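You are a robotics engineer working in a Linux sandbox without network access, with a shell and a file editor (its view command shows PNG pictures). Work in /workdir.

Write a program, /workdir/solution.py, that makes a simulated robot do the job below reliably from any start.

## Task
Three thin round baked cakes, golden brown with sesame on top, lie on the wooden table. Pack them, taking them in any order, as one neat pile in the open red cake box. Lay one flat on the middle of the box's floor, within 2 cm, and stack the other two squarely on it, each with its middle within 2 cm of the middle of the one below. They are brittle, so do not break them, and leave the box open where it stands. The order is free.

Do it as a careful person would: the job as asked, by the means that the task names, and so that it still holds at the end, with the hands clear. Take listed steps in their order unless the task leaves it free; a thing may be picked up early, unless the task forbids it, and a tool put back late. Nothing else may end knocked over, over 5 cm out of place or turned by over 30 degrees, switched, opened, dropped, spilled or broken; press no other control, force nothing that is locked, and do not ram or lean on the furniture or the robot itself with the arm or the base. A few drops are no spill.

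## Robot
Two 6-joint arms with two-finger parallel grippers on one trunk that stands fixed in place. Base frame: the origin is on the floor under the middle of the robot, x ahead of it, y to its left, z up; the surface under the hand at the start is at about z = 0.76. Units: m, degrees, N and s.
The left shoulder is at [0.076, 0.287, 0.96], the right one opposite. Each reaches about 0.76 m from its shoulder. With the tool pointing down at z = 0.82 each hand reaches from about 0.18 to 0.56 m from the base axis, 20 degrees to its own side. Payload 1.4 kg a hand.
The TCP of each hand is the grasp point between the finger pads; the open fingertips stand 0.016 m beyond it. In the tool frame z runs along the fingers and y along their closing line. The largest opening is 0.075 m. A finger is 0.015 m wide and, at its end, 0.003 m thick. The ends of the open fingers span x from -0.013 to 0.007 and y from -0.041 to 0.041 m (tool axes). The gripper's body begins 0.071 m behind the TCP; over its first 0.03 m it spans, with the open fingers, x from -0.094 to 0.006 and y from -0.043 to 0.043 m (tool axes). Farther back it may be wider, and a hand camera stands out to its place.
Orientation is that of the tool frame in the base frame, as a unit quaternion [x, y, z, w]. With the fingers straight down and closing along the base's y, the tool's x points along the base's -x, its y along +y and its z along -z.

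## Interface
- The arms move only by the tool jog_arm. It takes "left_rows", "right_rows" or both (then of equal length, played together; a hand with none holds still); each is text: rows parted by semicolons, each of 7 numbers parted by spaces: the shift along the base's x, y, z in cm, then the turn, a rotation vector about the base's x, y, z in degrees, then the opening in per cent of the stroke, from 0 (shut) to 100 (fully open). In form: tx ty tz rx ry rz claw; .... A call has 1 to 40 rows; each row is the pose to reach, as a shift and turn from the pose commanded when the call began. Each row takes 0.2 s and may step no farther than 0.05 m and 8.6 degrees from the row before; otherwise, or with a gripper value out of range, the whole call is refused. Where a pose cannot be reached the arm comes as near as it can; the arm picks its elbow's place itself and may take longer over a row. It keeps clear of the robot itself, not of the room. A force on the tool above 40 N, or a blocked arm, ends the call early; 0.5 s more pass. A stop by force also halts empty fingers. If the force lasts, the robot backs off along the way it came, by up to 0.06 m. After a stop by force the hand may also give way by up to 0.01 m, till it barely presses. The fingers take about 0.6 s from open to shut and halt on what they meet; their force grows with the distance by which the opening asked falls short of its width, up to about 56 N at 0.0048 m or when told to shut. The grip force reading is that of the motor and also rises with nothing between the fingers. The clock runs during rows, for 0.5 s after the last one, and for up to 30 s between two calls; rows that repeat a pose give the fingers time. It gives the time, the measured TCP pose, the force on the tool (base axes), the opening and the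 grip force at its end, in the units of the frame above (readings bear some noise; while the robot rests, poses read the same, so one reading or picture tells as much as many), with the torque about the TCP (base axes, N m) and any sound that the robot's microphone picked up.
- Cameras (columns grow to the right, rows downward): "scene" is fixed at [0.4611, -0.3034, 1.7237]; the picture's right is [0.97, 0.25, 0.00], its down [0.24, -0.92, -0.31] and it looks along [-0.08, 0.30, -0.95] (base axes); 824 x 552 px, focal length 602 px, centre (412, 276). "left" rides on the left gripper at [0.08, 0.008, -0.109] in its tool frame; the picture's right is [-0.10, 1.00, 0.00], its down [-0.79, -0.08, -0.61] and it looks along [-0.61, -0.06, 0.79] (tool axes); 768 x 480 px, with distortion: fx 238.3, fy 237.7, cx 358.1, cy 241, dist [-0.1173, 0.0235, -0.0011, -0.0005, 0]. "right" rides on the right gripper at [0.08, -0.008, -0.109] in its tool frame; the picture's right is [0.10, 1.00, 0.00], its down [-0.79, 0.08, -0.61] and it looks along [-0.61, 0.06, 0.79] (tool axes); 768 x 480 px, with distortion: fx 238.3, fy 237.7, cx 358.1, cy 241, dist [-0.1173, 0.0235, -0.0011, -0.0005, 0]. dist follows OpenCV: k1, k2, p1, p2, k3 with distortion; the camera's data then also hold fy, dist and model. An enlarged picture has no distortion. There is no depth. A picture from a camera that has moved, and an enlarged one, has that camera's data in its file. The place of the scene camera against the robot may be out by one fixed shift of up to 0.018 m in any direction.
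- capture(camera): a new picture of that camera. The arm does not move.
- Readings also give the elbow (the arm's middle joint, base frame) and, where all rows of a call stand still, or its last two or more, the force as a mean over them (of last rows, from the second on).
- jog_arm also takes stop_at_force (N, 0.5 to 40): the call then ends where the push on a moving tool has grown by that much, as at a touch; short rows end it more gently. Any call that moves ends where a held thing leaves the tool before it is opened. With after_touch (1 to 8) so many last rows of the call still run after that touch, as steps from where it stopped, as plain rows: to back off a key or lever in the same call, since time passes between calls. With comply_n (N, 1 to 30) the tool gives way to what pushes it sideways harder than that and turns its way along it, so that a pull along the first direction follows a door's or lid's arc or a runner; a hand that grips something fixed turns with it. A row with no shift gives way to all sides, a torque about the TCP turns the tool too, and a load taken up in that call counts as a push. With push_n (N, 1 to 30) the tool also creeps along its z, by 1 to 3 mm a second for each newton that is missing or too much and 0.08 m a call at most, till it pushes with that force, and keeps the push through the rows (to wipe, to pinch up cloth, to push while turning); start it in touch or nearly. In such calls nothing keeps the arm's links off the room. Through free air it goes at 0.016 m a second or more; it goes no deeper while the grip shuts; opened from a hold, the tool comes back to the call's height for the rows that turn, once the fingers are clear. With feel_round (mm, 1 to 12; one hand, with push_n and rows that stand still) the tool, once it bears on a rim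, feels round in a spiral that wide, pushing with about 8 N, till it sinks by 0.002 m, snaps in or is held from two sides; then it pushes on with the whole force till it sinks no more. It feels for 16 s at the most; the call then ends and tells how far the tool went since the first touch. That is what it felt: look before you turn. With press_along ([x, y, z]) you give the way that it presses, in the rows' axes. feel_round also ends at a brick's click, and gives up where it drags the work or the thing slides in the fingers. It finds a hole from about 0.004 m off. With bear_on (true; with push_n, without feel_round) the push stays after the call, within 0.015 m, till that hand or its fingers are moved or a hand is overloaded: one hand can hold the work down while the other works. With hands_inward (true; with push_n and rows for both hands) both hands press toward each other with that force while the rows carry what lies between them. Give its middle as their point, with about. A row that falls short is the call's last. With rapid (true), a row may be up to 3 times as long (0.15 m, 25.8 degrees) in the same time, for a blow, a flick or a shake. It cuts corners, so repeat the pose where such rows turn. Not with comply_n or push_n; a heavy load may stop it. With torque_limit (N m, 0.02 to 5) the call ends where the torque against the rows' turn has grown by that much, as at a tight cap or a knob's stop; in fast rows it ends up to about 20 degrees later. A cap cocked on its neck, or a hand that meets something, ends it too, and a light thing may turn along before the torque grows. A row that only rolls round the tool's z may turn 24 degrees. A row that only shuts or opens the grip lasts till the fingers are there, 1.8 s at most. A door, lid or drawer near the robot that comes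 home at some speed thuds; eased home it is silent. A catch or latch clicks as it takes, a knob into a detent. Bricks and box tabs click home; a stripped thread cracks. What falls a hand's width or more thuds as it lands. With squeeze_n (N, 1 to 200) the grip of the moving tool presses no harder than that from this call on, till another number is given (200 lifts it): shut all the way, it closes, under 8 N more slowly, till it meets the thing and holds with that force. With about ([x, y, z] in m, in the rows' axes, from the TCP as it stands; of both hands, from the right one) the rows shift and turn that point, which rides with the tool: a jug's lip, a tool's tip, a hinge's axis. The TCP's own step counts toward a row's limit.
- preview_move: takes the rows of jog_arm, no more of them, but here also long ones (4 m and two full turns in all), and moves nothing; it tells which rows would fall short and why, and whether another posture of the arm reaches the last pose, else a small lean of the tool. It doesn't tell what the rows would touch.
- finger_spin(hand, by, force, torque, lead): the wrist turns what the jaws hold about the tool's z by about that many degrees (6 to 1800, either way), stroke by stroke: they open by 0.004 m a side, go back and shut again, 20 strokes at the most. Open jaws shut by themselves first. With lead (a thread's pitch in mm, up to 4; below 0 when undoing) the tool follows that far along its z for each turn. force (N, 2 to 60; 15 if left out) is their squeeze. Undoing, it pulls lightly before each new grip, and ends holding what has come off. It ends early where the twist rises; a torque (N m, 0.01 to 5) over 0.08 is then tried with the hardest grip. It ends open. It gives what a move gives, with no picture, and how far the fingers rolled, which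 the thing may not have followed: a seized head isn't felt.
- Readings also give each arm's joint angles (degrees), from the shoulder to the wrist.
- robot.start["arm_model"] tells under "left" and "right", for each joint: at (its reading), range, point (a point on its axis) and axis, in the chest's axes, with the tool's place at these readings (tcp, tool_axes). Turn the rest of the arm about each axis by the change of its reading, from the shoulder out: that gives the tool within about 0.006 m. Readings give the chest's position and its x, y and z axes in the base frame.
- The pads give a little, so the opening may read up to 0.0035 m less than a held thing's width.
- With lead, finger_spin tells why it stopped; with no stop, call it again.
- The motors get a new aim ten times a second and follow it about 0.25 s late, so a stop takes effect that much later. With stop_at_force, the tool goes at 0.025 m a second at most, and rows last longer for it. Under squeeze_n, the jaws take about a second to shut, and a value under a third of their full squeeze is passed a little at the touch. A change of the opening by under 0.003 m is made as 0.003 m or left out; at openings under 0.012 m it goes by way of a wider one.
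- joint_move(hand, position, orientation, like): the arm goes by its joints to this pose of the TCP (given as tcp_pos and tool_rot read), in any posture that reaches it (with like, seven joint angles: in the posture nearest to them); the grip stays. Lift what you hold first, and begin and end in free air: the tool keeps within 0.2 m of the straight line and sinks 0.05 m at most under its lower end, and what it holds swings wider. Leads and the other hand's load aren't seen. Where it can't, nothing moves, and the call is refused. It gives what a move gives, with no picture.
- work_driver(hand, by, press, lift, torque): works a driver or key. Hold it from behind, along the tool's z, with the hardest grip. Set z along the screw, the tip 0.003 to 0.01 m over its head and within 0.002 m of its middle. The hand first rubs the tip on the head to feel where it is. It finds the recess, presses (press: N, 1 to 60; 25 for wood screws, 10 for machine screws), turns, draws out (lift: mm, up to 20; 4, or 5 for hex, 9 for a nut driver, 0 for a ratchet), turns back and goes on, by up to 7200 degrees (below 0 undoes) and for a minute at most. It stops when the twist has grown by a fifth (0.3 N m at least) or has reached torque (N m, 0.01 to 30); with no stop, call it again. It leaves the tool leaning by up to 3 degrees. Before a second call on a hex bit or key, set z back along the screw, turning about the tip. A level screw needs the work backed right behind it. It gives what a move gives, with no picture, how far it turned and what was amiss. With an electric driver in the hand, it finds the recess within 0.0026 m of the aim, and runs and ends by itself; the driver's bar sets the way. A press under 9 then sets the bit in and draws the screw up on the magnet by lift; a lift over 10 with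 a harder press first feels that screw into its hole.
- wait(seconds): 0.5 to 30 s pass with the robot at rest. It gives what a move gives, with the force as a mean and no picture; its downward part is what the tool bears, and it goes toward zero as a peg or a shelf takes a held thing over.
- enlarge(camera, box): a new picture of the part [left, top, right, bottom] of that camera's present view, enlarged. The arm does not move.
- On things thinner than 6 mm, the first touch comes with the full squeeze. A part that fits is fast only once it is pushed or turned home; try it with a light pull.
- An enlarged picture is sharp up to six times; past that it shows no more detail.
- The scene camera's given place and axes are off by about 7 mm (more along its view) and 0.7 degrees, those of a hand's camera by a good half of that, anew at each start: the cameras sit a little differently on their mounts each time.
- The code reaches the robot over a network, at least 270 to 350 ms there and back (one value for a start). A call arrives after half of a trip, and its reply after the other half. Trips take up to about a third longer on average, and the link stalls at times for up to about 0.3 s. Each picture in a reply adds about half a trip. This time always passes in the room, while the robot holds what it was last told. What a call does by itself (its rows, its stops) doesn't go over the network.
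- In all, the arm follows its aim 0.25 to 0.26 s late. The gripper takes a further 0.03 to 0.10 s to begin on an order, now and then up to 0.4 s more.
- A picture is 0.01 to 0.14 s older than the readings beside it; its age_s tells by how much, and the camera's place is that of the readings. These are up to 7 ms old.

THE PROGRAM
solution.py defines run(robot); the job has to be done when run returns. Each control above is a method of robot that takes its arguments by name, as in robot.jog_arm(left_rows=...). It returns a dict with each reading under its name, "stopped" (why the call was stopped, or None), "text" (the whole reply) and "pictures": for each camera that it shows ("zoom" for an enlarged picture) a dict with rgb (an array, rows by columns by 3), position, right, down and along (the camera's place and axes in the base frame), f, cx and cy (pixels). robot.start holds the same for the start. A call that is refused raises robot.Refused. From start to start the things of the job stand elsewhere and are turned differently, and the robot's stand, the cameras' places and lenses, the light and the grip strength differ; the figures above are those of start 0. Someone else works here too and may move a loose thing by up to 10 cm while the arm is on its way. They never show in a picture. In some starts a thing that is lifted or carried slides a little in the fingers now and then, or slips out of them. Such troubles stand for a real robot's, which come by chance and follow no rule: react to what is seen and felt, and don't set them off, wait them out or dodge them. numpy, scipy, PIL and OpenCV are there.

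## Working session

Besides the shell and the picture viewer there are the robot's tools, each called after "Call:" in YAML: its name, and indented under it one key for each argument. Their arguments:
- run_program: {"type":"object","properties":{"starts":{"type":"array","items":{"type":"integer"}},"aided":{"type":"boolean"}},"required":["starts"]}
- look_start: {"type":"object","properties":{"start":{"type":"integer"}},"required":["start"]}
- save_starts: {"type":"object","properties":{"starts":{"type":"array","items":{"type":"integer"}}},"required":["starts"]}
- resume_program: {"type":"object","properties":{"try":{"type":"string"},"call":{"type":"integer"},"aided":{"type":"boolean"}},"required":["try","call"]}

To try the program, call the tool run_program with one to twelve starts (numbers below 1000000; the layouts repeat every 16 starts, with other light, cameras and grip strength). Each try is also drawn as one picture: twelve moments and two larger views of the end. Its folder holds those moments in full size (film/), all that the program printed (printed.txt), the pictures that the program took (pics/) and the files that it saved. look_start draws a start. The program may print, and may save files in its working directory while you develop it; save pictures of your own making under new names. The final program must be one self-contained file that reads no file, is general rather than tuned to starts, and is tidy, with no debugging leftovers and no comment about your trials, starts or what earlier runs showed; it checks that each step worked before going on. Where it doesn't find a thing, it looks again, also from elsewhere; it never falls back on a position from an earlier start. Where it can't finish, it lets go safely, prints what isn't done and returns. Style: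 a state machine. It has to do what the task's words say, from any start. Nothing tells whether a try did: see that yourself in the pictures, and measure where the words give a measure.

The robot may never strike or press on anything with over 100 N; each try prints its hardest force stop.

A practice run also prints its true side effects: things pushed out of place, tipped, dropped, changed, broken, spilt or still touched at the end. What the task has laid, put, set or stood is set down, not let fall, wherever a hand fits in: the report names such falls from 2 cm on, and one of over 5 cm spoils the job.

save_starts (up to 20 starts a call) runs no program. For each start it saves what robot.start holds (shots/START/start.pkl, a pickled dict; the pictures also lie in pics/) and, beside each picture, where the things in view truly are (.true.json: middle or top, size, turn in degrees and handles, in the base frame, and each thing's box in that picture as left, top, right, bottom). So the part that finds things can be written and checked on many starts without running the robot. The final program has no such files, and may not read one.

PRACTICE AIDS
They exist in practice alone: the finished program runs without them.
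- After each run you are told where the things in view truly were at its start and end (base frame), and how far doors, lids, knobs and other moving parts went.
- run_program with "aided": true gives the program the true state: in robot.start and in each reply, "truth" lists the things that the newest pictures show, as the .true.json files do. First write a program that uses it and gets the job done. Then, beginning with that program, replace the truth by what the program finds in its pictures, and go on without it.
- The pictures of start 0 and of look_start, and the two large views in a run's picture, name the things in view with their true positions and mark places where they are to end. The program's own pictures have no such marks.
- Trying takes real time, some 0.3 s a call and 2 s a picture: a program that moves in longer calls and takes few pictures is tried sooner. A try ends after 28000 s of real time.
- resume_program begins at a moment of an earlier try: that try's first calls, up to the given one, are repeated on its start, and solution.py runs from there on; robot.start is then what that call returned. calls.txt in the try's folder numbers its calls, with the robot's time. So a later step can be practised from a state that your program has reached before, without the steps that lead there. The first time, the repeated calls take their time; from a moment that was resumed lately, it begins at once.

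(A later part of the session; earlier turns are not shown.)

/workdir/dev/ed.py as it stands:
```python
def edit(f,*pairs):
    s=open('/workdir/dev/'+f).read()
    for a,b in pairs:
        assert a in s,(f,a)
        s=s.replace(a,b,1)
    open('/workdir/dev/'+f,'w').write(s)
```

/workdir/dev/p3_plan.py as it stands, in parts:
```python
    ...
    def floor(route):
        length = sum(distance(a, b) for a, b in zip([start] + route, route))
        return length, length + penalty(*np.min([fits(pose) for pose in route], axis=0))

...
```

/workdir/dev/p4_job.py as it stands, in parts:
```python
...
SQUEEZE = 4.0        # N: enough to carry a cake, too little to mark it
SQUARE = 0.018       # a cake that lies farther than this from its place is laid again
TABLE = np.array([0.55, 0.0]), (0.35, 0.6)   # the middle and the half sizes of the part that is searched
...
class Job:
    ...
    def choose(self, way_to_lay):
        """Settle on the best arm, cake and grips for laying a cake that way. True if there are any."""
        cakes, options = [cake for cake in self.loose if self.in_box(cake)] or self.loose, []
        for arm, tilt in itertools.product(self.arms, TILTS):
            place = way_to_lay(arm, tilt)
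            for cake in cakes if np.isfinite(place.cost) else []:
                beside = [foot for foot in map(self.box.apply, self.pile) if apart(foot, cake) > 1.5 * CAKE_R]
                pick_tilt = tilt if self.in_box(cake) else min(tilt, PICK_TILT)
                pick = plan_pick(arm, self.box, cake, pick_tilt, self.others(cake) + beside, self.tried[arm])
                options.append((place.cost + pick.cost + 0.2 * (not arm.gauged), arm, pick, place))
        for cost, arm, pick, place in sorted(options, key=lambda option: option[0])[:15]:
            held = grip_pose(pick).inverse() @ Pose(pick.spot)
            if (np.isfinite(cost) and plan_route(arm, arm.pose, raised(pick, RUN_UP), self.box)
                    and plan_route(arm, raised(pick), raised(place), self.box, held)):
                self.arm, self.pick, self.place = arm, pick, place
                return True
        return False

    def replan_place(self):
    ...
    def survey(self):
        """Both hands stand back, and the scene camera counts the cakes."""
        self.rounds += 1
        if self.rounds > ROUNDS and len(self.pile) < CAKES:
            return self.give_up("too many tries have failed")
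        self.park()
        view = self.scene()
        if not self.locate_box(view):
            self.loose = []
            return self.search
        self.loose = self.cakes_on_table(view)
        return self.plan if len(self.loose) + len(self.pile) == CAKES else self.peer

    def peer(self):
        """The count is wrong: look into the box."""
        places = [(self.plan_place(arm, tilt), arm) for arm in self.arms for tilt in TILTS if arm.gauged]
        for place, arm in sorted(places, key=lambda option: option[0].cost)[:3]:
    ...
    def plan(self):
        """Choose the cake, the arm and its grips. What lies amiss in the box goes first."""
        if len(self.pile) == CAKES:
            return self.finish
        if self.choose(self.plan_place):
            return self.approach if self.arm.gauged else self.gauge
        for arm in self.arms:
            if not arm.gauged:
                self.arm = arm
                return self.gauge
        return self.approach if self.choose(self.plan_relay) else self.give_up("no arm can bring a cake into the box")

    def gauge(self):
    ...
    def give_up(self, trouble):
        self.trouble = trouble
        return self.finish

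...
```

```bash
cd /workdir/dev && cat p2_motion.py p9_log.py; cat ed.py; cat t27.py
```

```text
# ---------------------------------------------------------------- the hand and its room

CAMERA = np.array([0.087, 0.0, -0.118, 0.015])  # a sphere round the hand's camera, in the tool frame


def hand_pose(pos, heading, tilt):
    """The fingers point down, tilted towards the heading; they close along a level line."""
    return Pose(pos, rot_z(heading) @ rot([0, -np.radians(tilt), 0]) @ np.diag([-1.0, 1.0, -1.0]))


def hand_spheres(side):
    """Spheres (x, y, z, radius) in the tool frame that cover the open hand and its camera."""
    spheres = []
    for z, back, y, radius in [(0.012, -0.004, 0.039, 0.004), (0.0, -0.012, 0.041, 0.005),
                               (-0.012, -0.024, 0.0425, 0.0065), (-0.025, -0.036, 0.0445, 0.008),
                               (-0.04, -0.046, 0.047, 0.01), (-0.055, -0.06, 0.05, 0.012),
                               (-0.07, -0.083, 0.051, 0.013)]:
        spheres += [(x, s * y, z, radius) for x in np.linspace(back, 0.007 - radius, 4) for s in (-1, 1)]
    spheres += [(x, y, -0.085, 0.018) for x in np.linspace(-0.078, -0.012, 4) for y in np.linspace(-0.033, 0.033, 4)]
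    spheres += [(-0.044, 0, -0.11, 0.034), (-0.075, 0, -0.105, 0.022), (-0.044, 0, -0.135, 0.034)]
    y = 0.008 if side == "left" else -0.008
    spheres += [(x, y, -0.12, 0.007) for x in np.arange(-0.01, 0.075, 0.01)] + [CAMERA + (0, y, 0, 0)]
    return np.array(spheres)


def box_gap(box, points, radii):
    faces = np.array(WALLS + LID)
    sides = faces[:, [1, 3]] - faces[:, :1]
    offset = box.local(points)[:, None] - faces.mean(1)
    share = np.clip(np.einsum("pfx,fsx->pfs", offset, sides) / norm(sides) ** 2, -0.5, 0.5)
    return (norm(offset - np.einsum("pfs,fsx->pfx", share, sides)).min(1) - radii).min()


def cake_gap(cake, points, radii):
    offset = points - cake
    aside, above = norm(offset[..., :2]) - CAKE_R, offset[..., 2] - CAKE_H
    return (np.hypot(np.maximum(aside, 0), np.maximum(above, 0)) - radii).min()


def between(a, b, share):
    return Pose(a.pos + share * (b.pos - a.pos), rot(share * turn_between(a.mat, b.mat)) @ a.mat)


def distance(a, b):
    """How far apart two poses are, a radian counting as 0.25 m."""
    return max(norm(b.pos - a.pos), 0.25 * norm(turn_between(a.mat, b.mat)))


def steps(poses, stride):
    """Evenly spaced poses along a chain of poses, without the first."""
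    out = []
    for a, b in zip(poses, poses[1:]):
        count = int(np.ceil(distance(a, b) / stride))
        out += [between(a, b, (k + 1) / count) for k in range(count)]
    return out or [poses[-1]]


class Arm:
    """One arm. Its readings and the world differ by an error that its camera measures."""

    def __init__(self, robot, side):
        self.robot, self.side = robot, side
        self.sign = 1 if side == "left" else -1
        self.spheres = hand_spheres(side)
        model = robot.start["arm_model"][side]
        chest = Pose(robot.start["chest position"], np.array(robot.start["chest axes"]).T)
        base, shoulder, _, elbow, pitch, swing, roll = np.array(model["point"])
        axis = np.array(model["axis"][6])
        wrist = roll + axis * np.dot(swing - roll, axis)
        self.base = chest.apply([base[0], base[1], shoulder[2]])
        self.links = norm((shoulder - base)[:2]), norm(elbow - shoulder), norm(pitch - elbow), norm(wrist - pitch)
        self.wrist = np.array(model["tool_axes"]) @ (wrist - model["tcp"])
        self.shift, self.twist = np.zeros(3), np.eye(3)
        self.gauged, self.error_at_box = False, None
        self.mount, self.mount_share = np.zeros(3), 0.0
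        self.opening = 100
        self.take(robot.start)
        self.aim = self.read
        self.eye = self.read.inverse() @ camera_pose(robot.start["pictures"][side])
        self.fit_mount(View(robot.start["pictures"][side]))

    def fit_mount(self, view):
        """Measure by the open fingers in its picture how far the camera sits off its place. The best fit counts."""
        seen, share = fit_fingers(view, self.read)
        if share > max(0.5, self.mount_share):
            self.mount, self.mount_share = self.read.local(seen.pos), share

    def take(self, reply):
        self.reply = reply
        self.read = Pose(reply[self.side + "_tcp_pos"], Rotation.from_quat(reply[self.side + "_tool_rot"]).as_matrix())
        self.width, self.squeeze = reply[self.side + "_gripper_width"], reply[self.side + "_finger_force"]

    @property
    def pose(self):
        return Pose(self.read.pos + self.shift, self.twist @ self.read.mat)

    def as_read(self, pose):
        return Pose(pose.pos - self.shift, self.twist.T @ pose.mat)

    def glance(self, cake=None, margin=0.075):
        """A picture from this hand, placed in the world as well as is known; enlarged round a cake if one is given."""
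        if cake is None:
            picture = self.robot.capture(camera=self.side)["pictures"][self.side]
        else:
            x, y, depth = (self.pose @ self.eye).local(cake + (0, 0, CAKE_H / 2))
            lens = self.robot.start["pictures"][self.side]
            size = np.array(lens["rgb"].shape[1::-1])
            half = size * min(0.4, lens["f"] * margin / depth / size[0])
            middle = lens["f"] * np.array([x, y]) / depth * (1 + lens["dist"][0] * min(1, (x * x + y * y) / depth ** 2))
            middle = np.clip(middle + (lens["cx"], lens["cy"]), half, size - half)
            window = [int(v) for v in np.r_[middle - half, middle + half]]
            picture = self.robot.enlarge(camera=self.side, box=window)["pictures"]["zoom"]
        view = View(picture)
        self.read = view.pose @ self.eye.inverse()
        if not self.gauged and cake is None:
            self.fit_mount(view)
        view.pose = self.pose @ self.eye.shifted(-self.mount)
        return view.without(hand_bodies(self.pose, self.width))

    def bearing(self, point):
        offset = point - self.shift - self.base
        return np.degrees(np.arctan2(offset[1], offset[0]))

    def posture(self, pose):
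        """The reach to spare at this pose (below 0: out of reach), and the spheres of the hand and the forearm."""
        read = self.as_read(pose)
        offset, upper, fore, neck = self.links
        wrist = read.apply(self.wrist)
        out = (wrist - self.base) * (1, 1, 0)
        out /= norm(out)
        across = np.cross((0, 0, 1), out)
        swing = read.mat[:, 2] @ across
        link = read.mat[:, 2] - swing * across
        link /= norm(link)
        front = np.cross(link, across)
        pitch, shoulder = wrist - neck * link, self.base + offset * out
        span = norm(pitch - shoulder)
        line = (pitch - shoulder) / span
        part = min(upper, (upper ** 2 - fore ** 2 + span ** 2) / (2 * span))
        elbow = shoulder + part * line + np.sqrt(max(upper ** 2 - part ** 2, 0)) * np.cross(line, across)
        bend = np.arccos(np.clip((pitch - elbow) @ link / norm(pitch - elbow), -1, 1))
        roll = np.arccos(np.clip(-read.mat[:, 0] @ front, -1, 1))
        camera = read.apply(self.spheres[-1, :3])
        joints = 0.1 * min(np.radians(100) - bend, np.radians(112) - roll, 0.95 - abs(swing))
        trunk = max(camera[0] - 0.18, camera[2] - 0.92, abs(camera[1]) - 0.46)
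        spare = min(upper + fore - span, span - 0.12, joints, trunk, norm(camera - self.base) - 0.12, read.pos[0] - 0.2)
        links = np.array([wrist, wrist + 0.04 * front, pitch] + [pitch + k * (elbow - pitch) for k in (0.2, 0.4, 0.6)])
        points = np.vstack([pose.apply(self.spheres[:, :3]), links + self.shift])
        return spare, points, np.r_[self.spheres[:, 3], 0.04, 0.045, 0.05, 0.04, 0.04, 0.04]

    def jog(self, aims, rest=0, **options):
        """Play these poses, given as read. True if the arm followed them."""
        aims = list(aims) + [aims[-1]] * rest
        for first in range(0, len(aims), 40):
            batch = aims[first:first + 40]
            rows = [np.r_[100 * (a.pos - self.aim.pos), np.degrees(turn_between(self.aim.mat, a.mat)), self.opening]
                    for a in batch]
            text = ";".join(" ".join(f"{v:.3f}" for v in row) for row in rows)
            self.take(self.robot.jog_arm(**{self.side + "_rows": text}, **options))
            self.aim = batch[-1]
            if self.reply["stopped"] or distance(self.aim, self.read) > 0.025:
                self.aim = self.read
                return False
        return True

    def move(self, *poses, stride=0.025, **options):
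        return self.jog(steps([self.aim] + [self.as_read(p) for p in poses], stride), **options)

    def step(self, miss, stride):
        """Move the aim by this shift and turn, so that the joints' lag stays as it is."""
        return self.jog(steps([self.aim, self.aim.nudged(miss)], stride), rest=2)

    def miss(self, goal):
        return np.r_[goal.pos - self.pose.pos, turn_between(self.pose.mat, goal.mat)]

    def ease(self, goal, stride=0.008, within=(0.002, 0.002, 0.0025), tries=4):
        """Go to a near pose, and make up for the joints' friction step by step. False if something is in the way."""
        for k in range(tries):
            miss = self.miss(goal)
            off = np.abs(miss) > np.r_[within, 0.02, 0.02, 0.02]
            if not off.any():
                break
            if not self.step(miss * off * 0.85 if k else miss, stride) or norm((self.aim.pos - self.read.pos)[:2]) > 0.012:
                return False
        return True

    def grip(self, opening, **options):
        self.opening = opening
        return self.jog([self.aim], rest=2, **options)


import pickle, functools, time, traceback
np.set_printoptions(precision=1, suppress=True, linewidth=200)
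_log = open('log.txt', 'w', buffering=1)
_n = [0]; _job = [None]; _depth = [0]
def P(*a): print(*a, file=_log)
def mm(v): return np.round(1000 * np.asarray(v, float), 1)
def _wrap(owner, name, after):
    f = owner[name] if isinstance(owner, dict) else getattr(owner, name)
    @functools.wraps(f)
    def g(*a, **k):
        r = f(*a, **k); after(r, *a, **k); return r
    if isinstance(owner, dict): owner[name] = g
    else: setattr(owner, name, g)
def _truth(o):
    tr = o.get('truth')
    if not tr: return ''
    tr = tr['things'] if isinstance(tr, dict) else tr
    return ' '.join('%s/%s' % (mm(t['centre']), t.get('tilt')) for t in tr if t['name'] == 'baked cake')
_off = [None]
def _near(arm):
    tr = arm.reply.get('truth'); job = _job[0]
    if not tr or job.box is None: return ''
    tr = tr['things'] if isinstance(tr, dict) else tr
    for t in tr:
        if t['name'] == 'cake box' and 'top' in t: _off[0] = job.box @ Pose([*t['top'][:2], TABLE_Z], rot_z(t['yaw'])).inverse()
    cs = [(_off[0].apply(t['centre']) - (0, 0, 0.008), t['tilt']) for t in tr if t['name'] == 'baked cake']
    if not cs or _off[0] is None: return ''
    c, tilt = min(cs, key=lambda c: norm(c[0] - arm.pose.pos))
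    return 'true %s/%s' % (mm(c).round().astype(int), tilt) if norm(c - arm.pose.pos) < 0.15 else ''
def _jog(r, arm, aims, rest=0, **options):
    o = arm.reply; s = arm.side
    extra = [l for l in o['text'].split('\n') if l and not l.startswith(('t:', 'left_', 'right_', 'chest', 'left joints', 'right joints', 'truth'))]
    P('  t%.1f %s n%d' % (o['t'], s[0], len(aims)), '' if r else 'FAIL', 'at', mm(arm.pose.pos), 'lag', mm(arm.read.pos - aims[-1].pos), np.degrees(turn_between(aims[-1].mat, arm.read.mat)),
      'F', o[s + '_ft_force'], 'w', arm.width, o[s + '_finger_force'], _near(arm), options or '', [e[:90] for e in extra if not e.startswith('stops so')] or '')
_wrap(Arm, 'jog', _jog)
def _overlay(tag, view, pose, outline, crop):
    pts, n = outline(view, pose); im = view.rgb.astype(np.uint8).copy()
    im[view.hidden > 0] = im[view.hidden > 0] // 2 + np.array([0, 0, 50], np.uint8)
    k = 1; o = np.zeros(2)
    if crop:
        allp = view.project(pose.apply(CAKE_MESH)); c = allp.mean(0); r = np.ptp(allp, axis=0).max() * 0.85; k = 200 / r; o = c - (r, 0.7 * r)
        im = cv2.warpAffine(im, np.array([[k, 0, -k * o[0]], [0, k, -k * o[1]]]), (400, 280), flags=cv2.INTER_CUBIC)
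    if len(pts):
        for u in view.project(pose.apply(pts))[::2]: cv2.circle(im, tuple(np.round(k * (u - o)).astype(int).tolist()), 1, (0, 255, 0), -1)
    _n[0] += 1; name = 'o%03d_%s.jpg' % (_n[0], tag)
    cv2.putText(im, name, (4, 14), 0, 0.5, (255, 255, 0)); cv2.imwrite(name, im[..., ::-1]); return name
def _cake(r, view, pose, spread, *a, **k):
    if _quiet[0]: return
    pickle.dump(dict(state=_job[0].state, rgb=cv2.imencode('.png', view.rgb.astype(np.uint8))[1], hidden=cv2.imencode('.png', view.hidden)[1], cam=(view.pose.pos, view.pose.mat), f=view.f, centre=view.centre,
                     prior=(pose.pos, pose.mat), spread=spread, fit=(r[0].pos, r[0].mat, r[1])), open('c%03d.pkl' % (_n[0] + 1), 'wb'))
    P('    cake', mm(r[0].pos), 'moved', mm(r[0].pos - pose.pos), 'lean %.1f share %.2f' % (r[0].lean, r[1]), 'ses %.3f %.2f' % sesame(view, r[0]), _overlay(_job[0].state, view, r[0], cake_outline, True))
_wrap(globals(), 'fit_cake', _cake)
def _box(r, view, expected, spread):
    P('    box share %.2f' % r[1], 'hand moves', mm(expected.apply(r[0].local(_job[0].arm.pose.pos)) - _job[0].arm.pose.pos), np.degrees(turn_between(r[0].mat, expected.mat)), _overlay('box', view, r[0], box_outline, False))
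_wrap(globals(), 'refind_box', _box)
def _take(r, job, view):
    P('    bearings', r, 'shift', mm(job.arm.shift), 'twist', np.degrees(turn_between(np.eye(3), job.arm.twist)), 'mount', mm(job.arm.mount), round(float(job.arm.mount_share), 2))
_wrap(Job, 'take_bearings', _take)
def _state(name):
    f = getattr(Job, name)
    def g(self):
        _job[0] = self; self.state = name; P('==', name); t0 = time.process_time()
        try: r = f(self)
        except Exception: P(traceback.format_exc()); raise
        if name in ('survey', 'inspect', 'peer', 'search'): P('   box', self.box and (mm(self.box.pos), round(self.box.heading)), 'loose', [mm(c) for c in self.loose], 'pile', [mm(c) for c in self.pile])
        if name == 'plan' and self.pick: P('   cpu %.1f' % (time.process_time() - t0), self.arm.side, *['%.2f %s hd %.0f tilt %d |' % (g.cost, mm(g.spot), g.heading, g.tilt) for g in (self.pick, self.place)])
        if name in ('grasp', 'align') and self.held: P('   held', mm(self.held.pos), 'place', mm(self.place.spot), self.place.tilt)
        if name == 'lower' and self.held: P('   final miss', mm(self.arm.miss(self.release_pose())[:3]))
        return r
    setattr(Job, name, g)
for _s in 'survey peer search plan gauge approach straddle grasp carry align lower release inspect put_back withdraw finish'.split(): _state(_s)
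_quiet = [0]
_fc = find_cakes
def find_cakes(view, *a):
    _quiet[0] += 1; r = _fc(view, *a); _quiet[0] -= 1
    P('    found at', mm(a[0]), [(mm(c.pos), round(float(s), 2)) for c, s in r]); return r
def edit(f,*pairs):
    s=open('/workdir/dev/'+f).read()
    for a,b in pairs:
        assert a in s,(f,a)
        s=s.replace(a,b,1)
    open('/workdir/dev/'+f,'w').write(s)
import sys,time
exec(''.join(open(f).read() for f in('p1_vision.py','p2_motion.py','p3_plan.py','p4_job.py')))
from kin import load,truth
np.set_printoptions(precision=3,suppress=True,linewidth=200)
class R: pass
rng=np.random.default_rng(int(sys.argv[1])); n=bad=0; t00=time.time()
while time.time()-t00<float(sys.argv[2]):
    s=n%16; r=R(); r.start=load(s); tr=truth(s); b=[t for t in tr if t['name']=='cake box' and 'top' in t][0]
    box=Pose([*b['top'][:2],.76],rot_z(b['yaw'])); cakes=[np.array([*t['centre'][:2],.76]) for t in tr if t['name']=='baked cake']
    job=Job(r); job.box=box
    for a in job.arms: a.shift=rng.normal(0,1,3)*(.015,.012,.008)+(-.004,0,-.008); a.twist=rot(np.radians(rng.normal(0,1,3)*(3,3,2)+(0,2.5,0))); a.gauged=True
    while True:
        d=rng.uniform(.05,.1)*ahead(rng.uniform(0,360)); k=rng.integers(3)
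        cs=[c+d*(i==k) for i,c in enumerate(cakes)]
        if all(c[0]>0.29 for c in cs) and all(norm(a-b)>.074 for a,b in itertools.combinations(cs,2)) and all(box_gap(box,np.array([c+(0,0,.008)]),0)>.039 and not job.in_box(c) for c in cs): break
    job.loose=cs; out=[]; t0=time.time()
    for level in range(3):
        if job.plan()!=job.approach: out.append('NONE %s'%[c[:2] for c in job.loose]); bad+=1; break
        arm=job.arm; home=hand_pose([0.27,arm.sign*0.52,1.0],arm.sign*40,15); why=''
        if not plan_route(arm,home,raised(job.pick,RUN_UP),box): why+='A'
        if not plan_route(arm,raised(job.place).shifted(.03*UP),home,box): why+='H'
        gp=room(arm,[grip_pose(job.pick)],box,job.others(job.pick.spot))[1]
        out.append('%s%d/%.1f+%.1f%s'%(arm.side[0],job.place.tilt,job.pick.cost,job.place.cost,why)); job.loose=job.others(job.pick.spot); job.pile.append(box.local(job.place.spot))
        if job.pick.cost>1.5 or job.place.cost>2.5: out[-1]+='*'
    n+=1
    if any(x in ''.join(out) for x in('NONE','A','H','*')): print(s,out,'%.0fs'%(time.time()-t0),flush=True)
print(bad,'of',n)
```

```bash
cd /workdir/dev && cat p1_vision.py
```

```text
import collections
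import copy
import functools
import itertools

import cv2
import numpy as np
from scipy import ndimage
from scipy.spatial.transform import Rotation

TABLE_Z = 0.76

# The cake: radius against height, from its foot to its crown.
CAKE_R, CAKE_H = 0.035, 0.016
CAKE_PROFILE = np.array([(0.0315, 0.0003), (0.0344, 0.002), (0.0355, 0.005), (0.0349, 0.008), (0.0330, 0.0104),
                         (0.0285, 0.0129), (0.0190, 0.0155), (0.0100, 0.0165)])

# The box, in its own frame: the origin under its middle, the hinge along the +y wall.
BOX_A, BOX_B, BOX_H, CARD = 0.095, 0.085, 0.05, 0.001
LID_LENGTH, LID_ANGLE, FLAP_LENGTH, FLAP_INSET = 0.171, 98.5, 0.02, 0.01

# The outline of an open finger's end as the hand's camera sees it, in the tool frame.
FINGER_END = np.array([(0.006, 0.0430, -0.002), (0.006, 0.0400, 0.014), (0.006, 0.0375, 0.014),
                       (-0.005, 0.0375, 0.0125), (-0.017, 0.0375, -0.002)])


# ---------------------------------------------------------------- geometry

def rot(vector):
    return Rotation.from_rotvec(vector).as_matrix()


def rot_z(degrees):
    return rot([0, 0, np.radians(degrees)])


def turn_between(a, b):
    """The rotation vector that turns orientation a into b."""
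    return Rotation.from_matrix(b @ a.T).as_rotvec()


def norm(v):
    return np.linalg.norm(v, axis=-1)


def apart(a, b):
    """How far two points lie from each other, seen from above."""
    return norm((a - b)[:2])


def level_spread(aside, height):
    """How far a thing that lies level may be from where it is expected."""
    return np.array([aside, aside, height, 0.005, 0.005, 0.005])


class Pose:
    def __init__(self, pos, mat=np.eye(3)):
        self.pos, self.mat = np.array(pos, float), np.array(mat, float)

    def apply(self, points):
        return np.asarray(points) @ self.mat.T + self.pos

    def local(self, points):
        return (np.asarray(points) - self.pos) @ self.mat

    def __matmul__(self, other):
        return Pose(self.apply(other.pos), self.mat @ other.mat)

    def inverse(self):
        return Pose(-self.pos @ self.mat, self.mat.T)

    def nudged(self, step):
        return Pose(self.pos + step[:3], rot(step[3:]) @ self.mat)

    def shifted(self, shift):
        return Pose(self.pos + shift, self.mat)

    @property
    def heading(self):
        return np.degrees(np.arctan2(self.mat[1, 0], self.mat[0, 0]))

    @property
    def lean(self):
        return np.degrees(np.arccos(np.clip(self.mat[2, 2], -1, 1)))


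def on_table(pose):
    """This pose, set level on the table."""
    return Pose([*pose.pos[:2], TABLE_Z], rot_z(pose.heading))


def rectangle(a, b, z):
    return np.array([[-a, -b, z], [a, -b, z], [a, b, z], [-a, b, z]])


def box_faces():
    foot, rim = rectangle(BOX_A, BOX_B, 0), rectangle(BOX_A, BOX_B, BOX_H)
    walls = [np.array([foot[i - 1], foot[i], rim[i], rim[i - 1]]) for i in range(4)]
    c, s = np.cos(np.radians(LID_ANGLE)), np.sin(np.radians(LID_ANGLE))
    hinge = np.array([0, BOX_B, BOX_H])
    top = hinge + LID_LENGTH * np.array([0, -c, s])
    tip = top + FLAP_LENGTH * np.array([0, -s, -c])
    wide, narrow = np.array([BOX_A, 0, 0]), np.array([BOX_A - FLAP_INSET, 0, 0])
    lid = np.array([hinge - wide, hinge + wide, top + wide, top - wide])
    flap = np.array([top - narrow, top + narrow, tip + narrow, tip - narrow])
    return walls, [lid, flap]


WALLS, LID = box_faces()
MOUTH = rectangle(BOX_A - CARD, BOX_B - CARD, BOX_H)
FLOOR = rectangle(BOX_A - CARD, BOX_B - CARD, CARD)
CAKE_MESH = np.array([(r * np.cos(a), r * np.sin(a), z) for r, z in CAKE_PROFILE
                      for a in np.linspace(0, 2 * np.pi, 72, endpoint=False)])


# ---------------------------------------------------------------- pictures

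def camera_pose(picture):
    axes = np.array([picture["right"], picture["down"], picture["along"]]).T
    return Pose(picture["position"], Rotation.from_matrix(axes).as_matrix())


class View:
    """A picture without distortion, with its camera."""

    def __init__(self, picture):
        self.pose = camera_pose(picture)
        self.f = picture["f"]
        self.centre = np.array([picture["cx"], picture["cy"]]) - 0.5
        rgb = picture["rgb"]
        if picture.get("dist") is not None:
            lens = np.array([[self.f, 0, self.centre[0]], [0, picture["fy"], self.centre[1]], [0, 0, 1]])
            self.centre = self.centre + (40, 20)
            flat = np.array([[self.f, 0, self.centre[0]], [0, self.f, self.centre[1]], [0, 0, 1]])
            maps = cv2.initUndistortRectifyMap(lens, np.array(picture["dist"], float), None, flat,
                                               (rgb.shape[1] + 80, rgb.shape[0] + 40), cv2.CV_32FC1)
            rgb = cv2.remap(rgb, *maps, cv2.INTER_LINEAR)
        self.rgb = rgb.astype(np.float32)
        self.size = np.array(rgb.shape[1::-1])
        r, g, b = np.moveaxis(cv2.GaussianBlur(self.rgb, (0, 0), 0.8), -1, 0)
        self.red = np.clip((r - g - 1.2 * np.abs(g - b)) / (r + 10) / 0.6, 0, 1)
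        self.gold = np.clip((g - 0.55 * b) / (r + 4), 0.35, 0.7)
        self.warm = (r - b) / (r + 10)
        self.light = np.maximum(r, g)
        self.hidden = (self.rgb.max(axis=2) == 0).astype(np.uint8) * (picture.get("dist") is not None)

    def without(self, faces):
        """This view, less what these faces hide."""
        view = copy.copy(self)
        view.hidden = self.hidden | cv2.dilate(self.fill(faces, 1), np.ones((5, 5), np.uint8))
        return view

    def project(self, points):
        q = self.pose.local(points)
        return self.centre + self.f * q[..., :2] / np.maximum(q[..., 2:], 1e-3)

    def shows(self, points, border=4):
        px = self.project(points)
        inside = np.all((px > border) & (px < self.size - border), axis=-1)
        return inside & (self.pose.local(points)[..., 2] > 0.02) & (sample(self.hidden, px) == 0)

    def ray(self, px):
        ray = self.pose.mat @ np.append((np.asarray(px) - self.centre) / self.f, 1)
        return ray / norm(ray)

    def on_level(self, px, z):
        ray = self.ray(px)
        return self.pose.pos + ray * (z - self.pose.pos[2]) / ray[2]

    def fill(self, faces, scale):
        """A mask of these convex faces or bodies, at this scale of the picture."""
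        mask = np.zeros((self.size[::-1] * scale).astype(int), np.uint8)
        for face in faces:
            depth = self.pose.local(face)[:, 2] - 0.012
            kept = []
            for i in range(len(face)):
                if depth[i - 1] * depth[i] < 0:
                    kept.append(face[i] + (face[i - 1] - face[i]) * depth[i] / (depth[i] - depth[i - 1]))
                if depth[i] >= 0:
                    kept.append(face[i])
            if len(kept) > 2:
                px = (self.project(np.array(kept)) + 0.5) * scale - 0.5
                cv2.fillConvexPoly(mask, cv2.convexHull(np.round(px * 16).astype(np.int32)), 1, shift=4)
        return mask


def sample(image, px):
    px = np.asarray(px, np.float32)
    flat = px.reshape(-1, px.shape[-2], 2)
    values = cv2.remap(image, flat[..., 0], flat[..., 1], cv2.INTER_LINEAR)
    return values.reshape(px.shape[:-1] + image.shape[2:])


def find_steps(image, px, normal, reach, width):
    """Along each outward normal: how far off the image's strongest fall or change of colour lies, and its size."""
    offsets = np.arange(-reach - width, reach + width + 0.01, 0.5)
    k = int(round(2 * width))
    lines = px[:, None] + offsets[:, None] * normal[:, None]
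    along = width * normal[:, None, ::-1] * (1, -1)
    profile = np.mean([sample(image, lines + aside * along) for aside in (-1, -0.5, 0, 0.5, 1)], axis=0)
    fall = ndimage.correlate1d(profile, np.r_[np.ones(k), 0, -np.ones(k)] / k, axis=1)[:, k:-k]
    fall = norm(fall) if image.ndim == 3 else fall
    offsets = offsets[k:-k]
    best = np.argmax(fall * (1 - 0.3 * (offsets / reach) ** 2), axis=1).clip(1, len(offsets) - 2)
    a, b, c = (fall[np.arange(len(px)), best + d] for d in (-1, 0, 1))
    return offsets[best] + 0.5 * np.clip(0.5 * (c - a) / np.maximum(2 * b - a - c, 1e-6), -1, 1), b


def fit_outline(view, pose, prior, spread, outline, image, least, reaches, grain=1.0, pivot=None):
    """Move a model until its outline lies on the edges of the image. Gives the pose and the share that fits.

    The spread tells how far the model may be shifted from the prior, and turned about the pivot.
    """
    lever = np.eye(6)
    if pivot is not None:
        lever[:3, 3:] = np.cross(np.eye(3), prior.pos - pivot)
    stiffness, share = lever.T @ np.diag(spread ** -2.0) @ lever, 0.0
    for reach in reaches:
        points, normal = outline(view, pose)
        if len(points) < 20:
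            return pose, 0.0
        px = view.project(pose.apply(points))
        shift, height = find_steps(image, px, normal, np.ceil(reach * grain), max(2, np.ceil(0.5 * grain)))
        weight = np.clip(height / least - 0.5, 0, 1)
        slope = np.stack([((view.project(pose.nudged(d * 1e-5).apply(points)) - px) * normal).sum(1) / 1e-5
                          for d in np.eye(6)], 1)
        away = np.r_[pose.pos - prior.pos, turn_between(prior.mat, pose.mat)]
        scale, step = grain * max(0.6, reach / 4), np.zeros(6)
        for _ in range(5):
            w = weight / (1 + ((shift - slope @ step) / scale) ** 2) / (3 * scale) ** 2
            step = np.linalg.solve(slope.T @ (slope * w[:, None]) + stiffness, slope.T @ (w * shift) - stiffness @ away)
        pose = pose.nudged(step)
        share = np.mean((weight > 0.3) & (np.abs(shift - slope @ step) < 1.3 * grain))
    return pose, share


# ---------------------------------------------------------------- the fingers

def finger_outline(view, pose):
    """Points on the outline of both fingers' ends, with the normals that lead into the fingers."""
    points, normal = [], []
    for sign in (-1, 1):
        line = FINGER_END * (1, sign, 1)
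        for p, q in zip(line, line[1:]):
            count = max(2, int(norm(q - p) / 0.0012))
            points.append(p + ((np.arange(count) + 0.5) / count)[:, None] * (q - p))
            along = np.diff(view.project(pose.apply([p, q])), axis=0)[0]
            normal.append(np.tile(sign * along[::-1] * (1, -1) / norm(along), (count, 1)))
    return np.vstack(points), np.vstack(normal)


def hand_bodies(tool, width):
    """The corners of both fingers and of the gripper's body."""
    corners = np.array([(x, width / 2 + y, z) for z, back, thick in [(0.016, -0.008, 0.004), (-0.07, -0.085, 0.028)]
                        for x in (back, 0.007) for y in (0, thick)])
    body = np.array(list(itertools.product((-0.094, 0.006), (-0.05, 0.05), (-0.068, -0.13))))
    return [tool.apply(part) for part in (corners, corners * (1, -1, 1), body)]


def fit_fingers(view, tool):
    """The open hand as its own camera sees it, and the share of its outline that fits."""
    image = view.light / (view.light + 70)
    points, normal = finger_outline(view, tool)
    shifts = np.mgrid[-24:25, -24:25].reshape(2, -1).T[:, None]
    px = view.project(tool.apply(points)) + shifts
    fall = sample(image, px - 2 * normal) - sample(image, px + 2 * normal)
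    shift = shifts[np.argmax(np.minimum(fall, 0.12).mean(1)), 0]
    depth = view.pose.local(tool.apply(points.mean(0)))[2]
    start = tool.shifted(view.pose.mat[:, :2] @ shift * depth / view.f)
    spread = np.array([0.02, 0.02, 0.02, 1e-4, 1e-4, 1e-4])
    return fit_outline(view, start, tool, spread, finger_outline, image, 0.06, (4, 3, 2, 2))


# ---------------------------------------------------------------- the box

def draw_box(view, pose, scale):
    """Masks of the box's red card and of its white floor."""
    def fill(faces):
        return view.fill([pose.apply(face) for face in faces], scale)
    lid = fill(LID)
    floor = fill([MOUTH]) & fill([FLOOR]) & ~lid & (pose.local(view.pose.pos)[2] > BOX_H)
    return (fill(WALLS + [MOUTH]) | lid) & ~floor, floor


def box_outline(view, pose):
    """Model points where red meets something else, with the normals that lead out of the red."""
    points, ahead = [], []
    for face in WALLS + LID + [MOUTH, FLOOR]:
        for p, q in zip(face, np.roll(face, 1, 0)):
            share = (np.arange(0.002, norm(q - p), 0.004) / norm(q - p))[:, None]
            points.append(p + share * (q - p))
            ahead.append(p + (share + 0.001) * (q - p))
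    points = np.vstack(points)
    px = view.project(pose.apply(points))
    along = view.project(pose.apply(np.vstack(ahead))) - px
    normal = along[:, ::-1] * (1, -1) / (norm(along)[:, None] + 1e-12)
    red = draw_box(view, pose, 2)[0].astype(np.float32)
    fall = sample(red, 2 * (px - 0.9 * normal) + 0.5) - sample(red, 2 * (px + 0.9 * normal) + 0.5)
    keep = (np.abs(fall) > 0.8) & view.shows(pose.apply(points))
    return points[keep], (normal * np.sign(fall)[:, None])[keep]


def match_box(view, pose, reach):
    """Slide the drawn box over the picture, by up to so many pixels: the best likeness, and that shift."""
    mask = cv2.GaussianBlur(draw_box(view, pose, 0.5)[0].astype(np.float32), (0, 0), 1)
    x, y, w, h = cv2.boundingRect(cv2.dilate((mask > 0.1).astype(np.uint8), np.ones((9, 9), np.uint8)))
    if w * h < 100:
        return 0.0, np.zeros(2)
    red = cv2.resize(np.clip(view.red * 2 - 0.6, 0, 1), mask.shape[::-1], interpolation=cv2.INTER_AREA)
    red = np.pad(cv2.GaussianBlur(red, (0, 0), 1), reach // 2)[y:y + h + reach, x:x + w + reach]
    mask = mask[y:y + h, x:x + w]
    common = cv2.matchTemplate(red, mask, cv2.TM_CCORR)
    total = cv2.matchTemplate(red ** 2, np.ones_like(mask), cv2.TM_CCORR) + np.sum(mask ** 2)
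    _, likeness, _, at = cv2.minMaxLoc(2 * common / total)
    return likeness, 2.0 * (np.array(at) - reach // 2)


def fit_box(view, start, prior, spread, reaches=(10, 7, 5, 3, 3, 2, 2), pivot=None):
    return fit_outline(view, start, prior, spread, box_outline, view.red, 0.2, reaches, pivot=pivot)


def screens(box, eye, point):
    """The faces of the box that stand between the eye and the point."""
    faces = [box.apply(face) for face in WALLS + LID]
    normals = [np.cross(face[1] - face[0], face[3] - face[0]) for face in faces]
    return [face for face, n in zip(faces, normals) if ((eye - face[0]) @ n) * ((point - face[0]) @ n) < 0]


def find_box(view, spread):
    """The box anywhere in a picture from above, or None."""
    rows, columns = np.nonzero(view.red > 0.7)
    spots = np.array([view.on_level(px, TABLE_Z + BOX_H) for px in zip(columns[::5], rows[::5])]).reshape(-1, 3)
    spots = spots[(spots[:, 0] > 0.25) & (norm(spots[:, :2]) < 1.0)]
    if len(spots) < 40:
        return None
    middle, tries = np.append(np.median(spots[:, :2], axis=0), TABLE_Z), []
    for heading in range(0, 360, 6):
        pose = Pose(middle, rot_z(heading))
        for reach in (200, 30):
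            likeness, shift = match_box(view, pose, reach)
            pose = Pose(view.on_level(view.project(pose.pos) + shift, TABLE_Z), pose.mat)
        tries.append((likeness, heading, pose))
    fits = [fit_box(view, pose, pose, spread) for _, _, pose in sorted(tries, reverse=True)[:3]]
    pose, share = max(fits, key=lambda fit: fit[1])
    return pose if share > 0.55 else None


def refind_box(view, expected, spread):
    """The box as a hand's camera sees it near where it is expected, and the share of its outline that fits."""
    eye, reaches = view.pose.pos, (16, 10, 7, 5, 3, 3, 2, 2)
    best = fit_box(view, expected, expected, spread, reaches, eye)
    for scale in (1.0, 0.88, 1.13):
        if best[1] > 0.8:
            break
        pose = Pose(eye + scale * (expected.pos - eye), expected.mat)
        _, shift = match_box(view, pose, 60)
        px = np.clip(view.project(pose.apply([0, 0, BOX_H])), 0, view.size)
        turn = rot(np.cross(view.ray(px), view.ray(px + shift)))
        pose = Pose(eye + turn @ (pose.pos - eye), turn @ pose.mat)
        best = max(best, fit_box(view, pose, expected, spread, (24,) + reaches, eye), key=lambda fit: fit[1])
    return best


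# ---------------------------------------------------------------- the cakes

def cake_outline(view, pose):
    px = view.project(pose.apply(CAKE_MESH))
    hull = cv2.convexHull(px.astype(np.float32), returnPoints=False)[:, 0]
    hull = np.append(hull, hull[0])
    way = np.r_[0, np.cumsum(norm(np.diff(px[hull], axis=0)))]
    at = np.linspace(0, way[-1], 120, endpoint=False)
    points = np.stack([np.interp(at, way, CAKE_MESH[hull, i]) for i in range(3)], 1)
    ring = view.project(pose.apply(points))
    along = np.roll(ring, -1, 0) - np.roll(ring, 1, 0)
    normal = along[:, ::-1] * (1, -1) / (norm(along)[:, None] + 1e-12)
    normal *= np.sign(np.sum(normal * (ring - ring.mean(0))))
    keep = view.shows(pose.apply(points))
    return points[keep], normal[keep]


def circle(radius, z, count=36):
    angle = np.linspace(0, 2 * np.pi, count, endpoint=False)
    return np.stack([radius * np.cos(angle), radius * np.sin(angle), np.full(count, z)], 1)


def fit_cake(view, pose, spread):
    """Fit a cake near this pose to the edges in the picture. Gives its pose and the share of its outline that fits."""
    grain = max(0.7, 0.001 * view.f / max(view.pose.local(pose.pos)[2], 0.05))
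    r, g, b = np.moveaxis(cv2.GaussianBlur(view.rgb, (0, 0), max(0.7, grain / 3)), -1, 0)
    image = np.dstack([np.log(g + 12) / 0.5, (g - 0.55 * b) / (r + 4) / 0.07, (g - b) / (g + 6) / 0.3])
    points, normal = cake_outline(view, pose)
    if len(points) < 40:
        return pose, 0.0
    offsets = np.mgrid[-2.4:2.41:0.2, -2.4:2.41:0.2, -2.4:2.41:0.4].reshape(3, -1).T
    offsets = offsets[norm(offsets) < 2.5]
    px = view.project(pose.apply(points) + (offsets * spread[:3])[:, None])
    across = max(1.0, grain) * normal
    step = norm(sample(image, px - across) - sample(image, px + across))
    offset = offsets[np.argmax(np.minimum(step, 1).mean(1) - 0.015 * norm(offsets) ** 2)]
    start = pose.shifted(offset * spread[:3])
    return fit_outline(view, start, pose, spread, cake_outline, image, 0.4, (4, 3, 2, 2), grain)


def sesame(view, pose):
    """How speckled the top of a cake at this pose is, and how warm the colour of its rim."""
    grid = np.mgrid[-0.02:0.0201:0.001, -0.02:0.0201:0.001].transpose(1, 2, 0)
    top = np.dstack([grid, np.full(grid.shape[:2], CAKE_H)])
    blue = np.log(sample(view.rgb, view.project(pose.apply(top)))[..., 2] + 15)
    speckle = cv2.GaussianBlur(blue, (0, 0), 0.7) - cv2.GaussianBlur(blue, (0, 0), 3)
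    rim = circle(0.029, 0.012)
    return np.mean(np.abs(speckle[norm(grid) < 0.02])), np.percentile(sample(view.warm, view.project(pose.apply(rim))), 30)


def find_cakes(view, z, middle, half, spread):
    """The cakes that lie at about this level within a window of the table, each with the share that fits."""
    step = 0.002
    grid = np.mgrid[-half[0]:half[0]:step, -half[1]:half[1]:step].transpose(1, 2, 0) + middle[:2]
    points = np.dstack([grid, np.full(grid.shape[:2], z + 0.008)])
    px = view.project(points)
    gold = np.where(view.shows(points), sample(view.gold, px), 0.4).astype(np.float32)
    gold = np.where(sample(view.warm, px) > 0.2, gold, np.minimum(gold, 0.42))
    radius = norm(np.mgrid[-25:26, -25:26].transpose(1, 2, 0)) * step
    inner, outer = (radius > 0.02) & (radius < 0.033), (radius > 0.037) & (radius < 0.048)
    score = cv2.filter2D(gold, -1, (inner / inner.sum() - outer / outer.sum()).astype(np.float32))
    peaks = np.argwhere((score == ndimage.maximum_filter(score, 15)) & (score > 0.015))
    found = []
    for i, j in sorted(peaks.tolist(), key=lambda p: -score[p[0], p[1]])[:12]:
        pose, share = fit_cake(view, Pose([*grid[i, j], z]), spread)
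        speckle, warm = sesame(view, pose)
        if share > 0.55 and speckle > 0.04 and warm > 0.3 and all(norm(pose.pos - p.pos) > 0.02 for p, _ in found):
            found.append((pose, share))
    return found


def find_top(view, axis, floor, levels):
    """The level and the foot of the topmost cake of a pile near this axis; both None if no cake shows."""
    best, spread = (0.0, None, None), level_spread(0.008, 0.002)
    for level in range(levels):
        spot = np.append(axis[:2], floor + level * CAKE_H)
        for cake, share in [fit_cake(view, Pose(spot), spread)] + find_cakes(view, spot[2], spot, (0.06, 0.06), spread):
            score = share + 0.1 * level     # the lower cakes of a pile show much of their outline, too
            if share > 0.62 and apart(cake.pos, axis) < 0.05 and score > best[0]:
                best = score, level, np.append(cake.pos[:2], spot[2])
    return best[1:]
```

```bash
cd /workdir/dev && python3 - <<'E'
from ed import edit
edit('p4_job.py',
('''SQUARE = 0.018 ''','''TIGHT = 1.2          # a plan that costs more than this leaves little room or reach
SQUARE = 0.018 '''),
('''        """Settle on the best arm, cake and grips for laying a cake that way. True if there are any."""''',
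 '''        """Settle on the best arm, cake and grips for laying a cake that way. Gives their cost, infinite for none."""'''),
('''                self.arm, self.pick, self.place = arm, pick, place
                return True
        return False
''','''                self.arm, self.pick, self.place = arm, pick, place
                return cost
        return np.inf
'''),
('''        if self.choose(self.plan_place):
            return self.approach if self.arm.gauged else self.gauge
        for arm in self.arms:
            if not arm.gauged:
                self.arm = arm
                return self.gauge
        return self.approach if self.choose(self.plan_relay) else self.give_up("no arm can bring a cake into the box")
''','''        cost = self.choose(self.plan_place)
        if np.isfinite(cost) and not self.arm.gauged:
            return self.gauge
        for arm in self.arms:
            if cost > TIGHT and not arm.gauged and arm.failed_gaugings < 2:
                self.arm = arm
                return self.gauge
        if np.isfinite(cost) or np.isfinite(self.choose(self.plan_relay)):
            return self.approach
        return self.give_up("no arm can bring a cake into the box")
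'''),
('''                    return self.plan
        return self.survey

    def approach''','''                    return self.plan
        arm.failed_gaugings += 1
        return self.survey

    def approach'''),
)
edit('p2_motion.py',
('''        self.gauged, self.error_at_box = False, None
''','''        self.gauged, self.failed_gaugings, self.error_at_box = False, 0, None
'''))
edit('p1_vision.py',
('''import collections
''','''"""Pack three cakes as one pile on the middle of the open box's floor.

The scene camera finds the box and the cakes. Each hand's camera measures the box and the cake against the fingers,
which makes up for the arm's error. A cake is held gently across its middle by a hand tilted forward, carried round
the lid, and lowered onto the pile. Every step is checked; what has moved, slipped or lies amiss is taken up anew.
Lengths are in metres, headings and tilts in degrees.
"""
import collections
'''))
E
sh build.sh; cat sumlog.py; cat err.py
```

```text
import sys,re,glob
for run in sorted(glob.glob('/workdir/runs/%s_start*'%sys.argv[1]),key=lambda r:int(r.split('start')[1])):
    L=open(run+'/log.txt').read().split('\n'); out=[]
    for l in L:
        if l.startswith('=='): out.append(l[3:7])
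        elif 'FAIL' in l: out.append('!FAIL(%s %s)'%(l.split()[0],'left' if 'left the tool' in l else 'force' if 'force' in l else ''))
        elif 'cpu' in l: out.append('['+l.split()[2][0]+re.findall(r'tilt (\d+)',l)[-1]+']')
        elif 'share' in l:
            sh=float(re.search(r'share ([\d.]+)',l).group(1))
            if sh<0.7 and 'inspect' not in l.split()[-1]: out.append('(%s %.2f %s)'%(l.split()[0],sh,l.split()[-1][:4]))
    s=' '.join(out)
    s=re.sub(r'appr stra gras carr alig lowe rele insp surv','OK',s); s=s.replace('plan ','')
    print(run.split('_')[-1],s)
import sys,re,glob,numpy as np
np.set_printoptions(precision=1,suppress=True,linewidth=200)
def vec(s): return np.array([float(v) for v in s.split()])
rows=[]
for b in sys.argv[1:]:
  for run in sorted(glob.glob('/workdir/runs/%s_start*'%b),key=lambda r:int(r.split('start')[1])):
    L=open(run+'/log.txt').read().split('\n'); st=None; fits=[]; place=None
    for l in L:
        if l.startswith('=='):
            st=l[3:]
            if st=='align': fits=[]
        m=re.match(r'\s+cake \[(.*?)\] moved \[(.*?)\] lean ([\d.]+) share ([\d.]+)',l)
        if m and st=='align': fits.append((float(m[4]),vec(m[2]),float(m[3])))
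        m=re.match(r'\s+held \[(.*?)\] place \[(.*?)\] (\d+)',l)
        if m and st=='align': held,place,tilt=vec(m[1]),vec(m[2]),int(m[3])
        m=re.match(r'\s+final miss \[(.*?)\]',l)
        if m: miss=vec(m[1])
        if st=='inspect' and 'pile' in l and place is not None:
            box=vec(re.search(r'box \(array\(\[(.*?)\]',l)[1].replace(',',' ')); hd=np.radians(float(re.search(r'\), (-?\d+)\)',l)[1]))
            pile=[vec(p.replace(',',' ')) for p in re.findall(r'array\(\[(.*?)\]',l.split('pile')[1])]
            if pile:
                R=np.array([[np.cos(hd),-np.sin(hd)],[np.sin(hd),np.cos(hd)]]); top=box[:2]+R@pile[-1][:2]
                e=top-place[:2]; f=max(fits,key=lambda f:f[0])
                print(run.split('/')[-1],len(pile),'tilt',tilt,'err',e,'overshoot',-miss[:2],'rest',e+miss[:2],'fit moved',f[1],'lean',f[2],'share',f[0],'held',held)
                rows.append(np.r_[e,-miss[:2],f[1],f[2]])
            place=None
r=np.array(rows); print('mean',r.mean(0),'sd',r.std(0)); print(np.corrcoef(np.c_[r[:,0]-r[:,2],r[:,1]-r[:,3],r[:,4:]].T)[:2].round(2).tolist())
```

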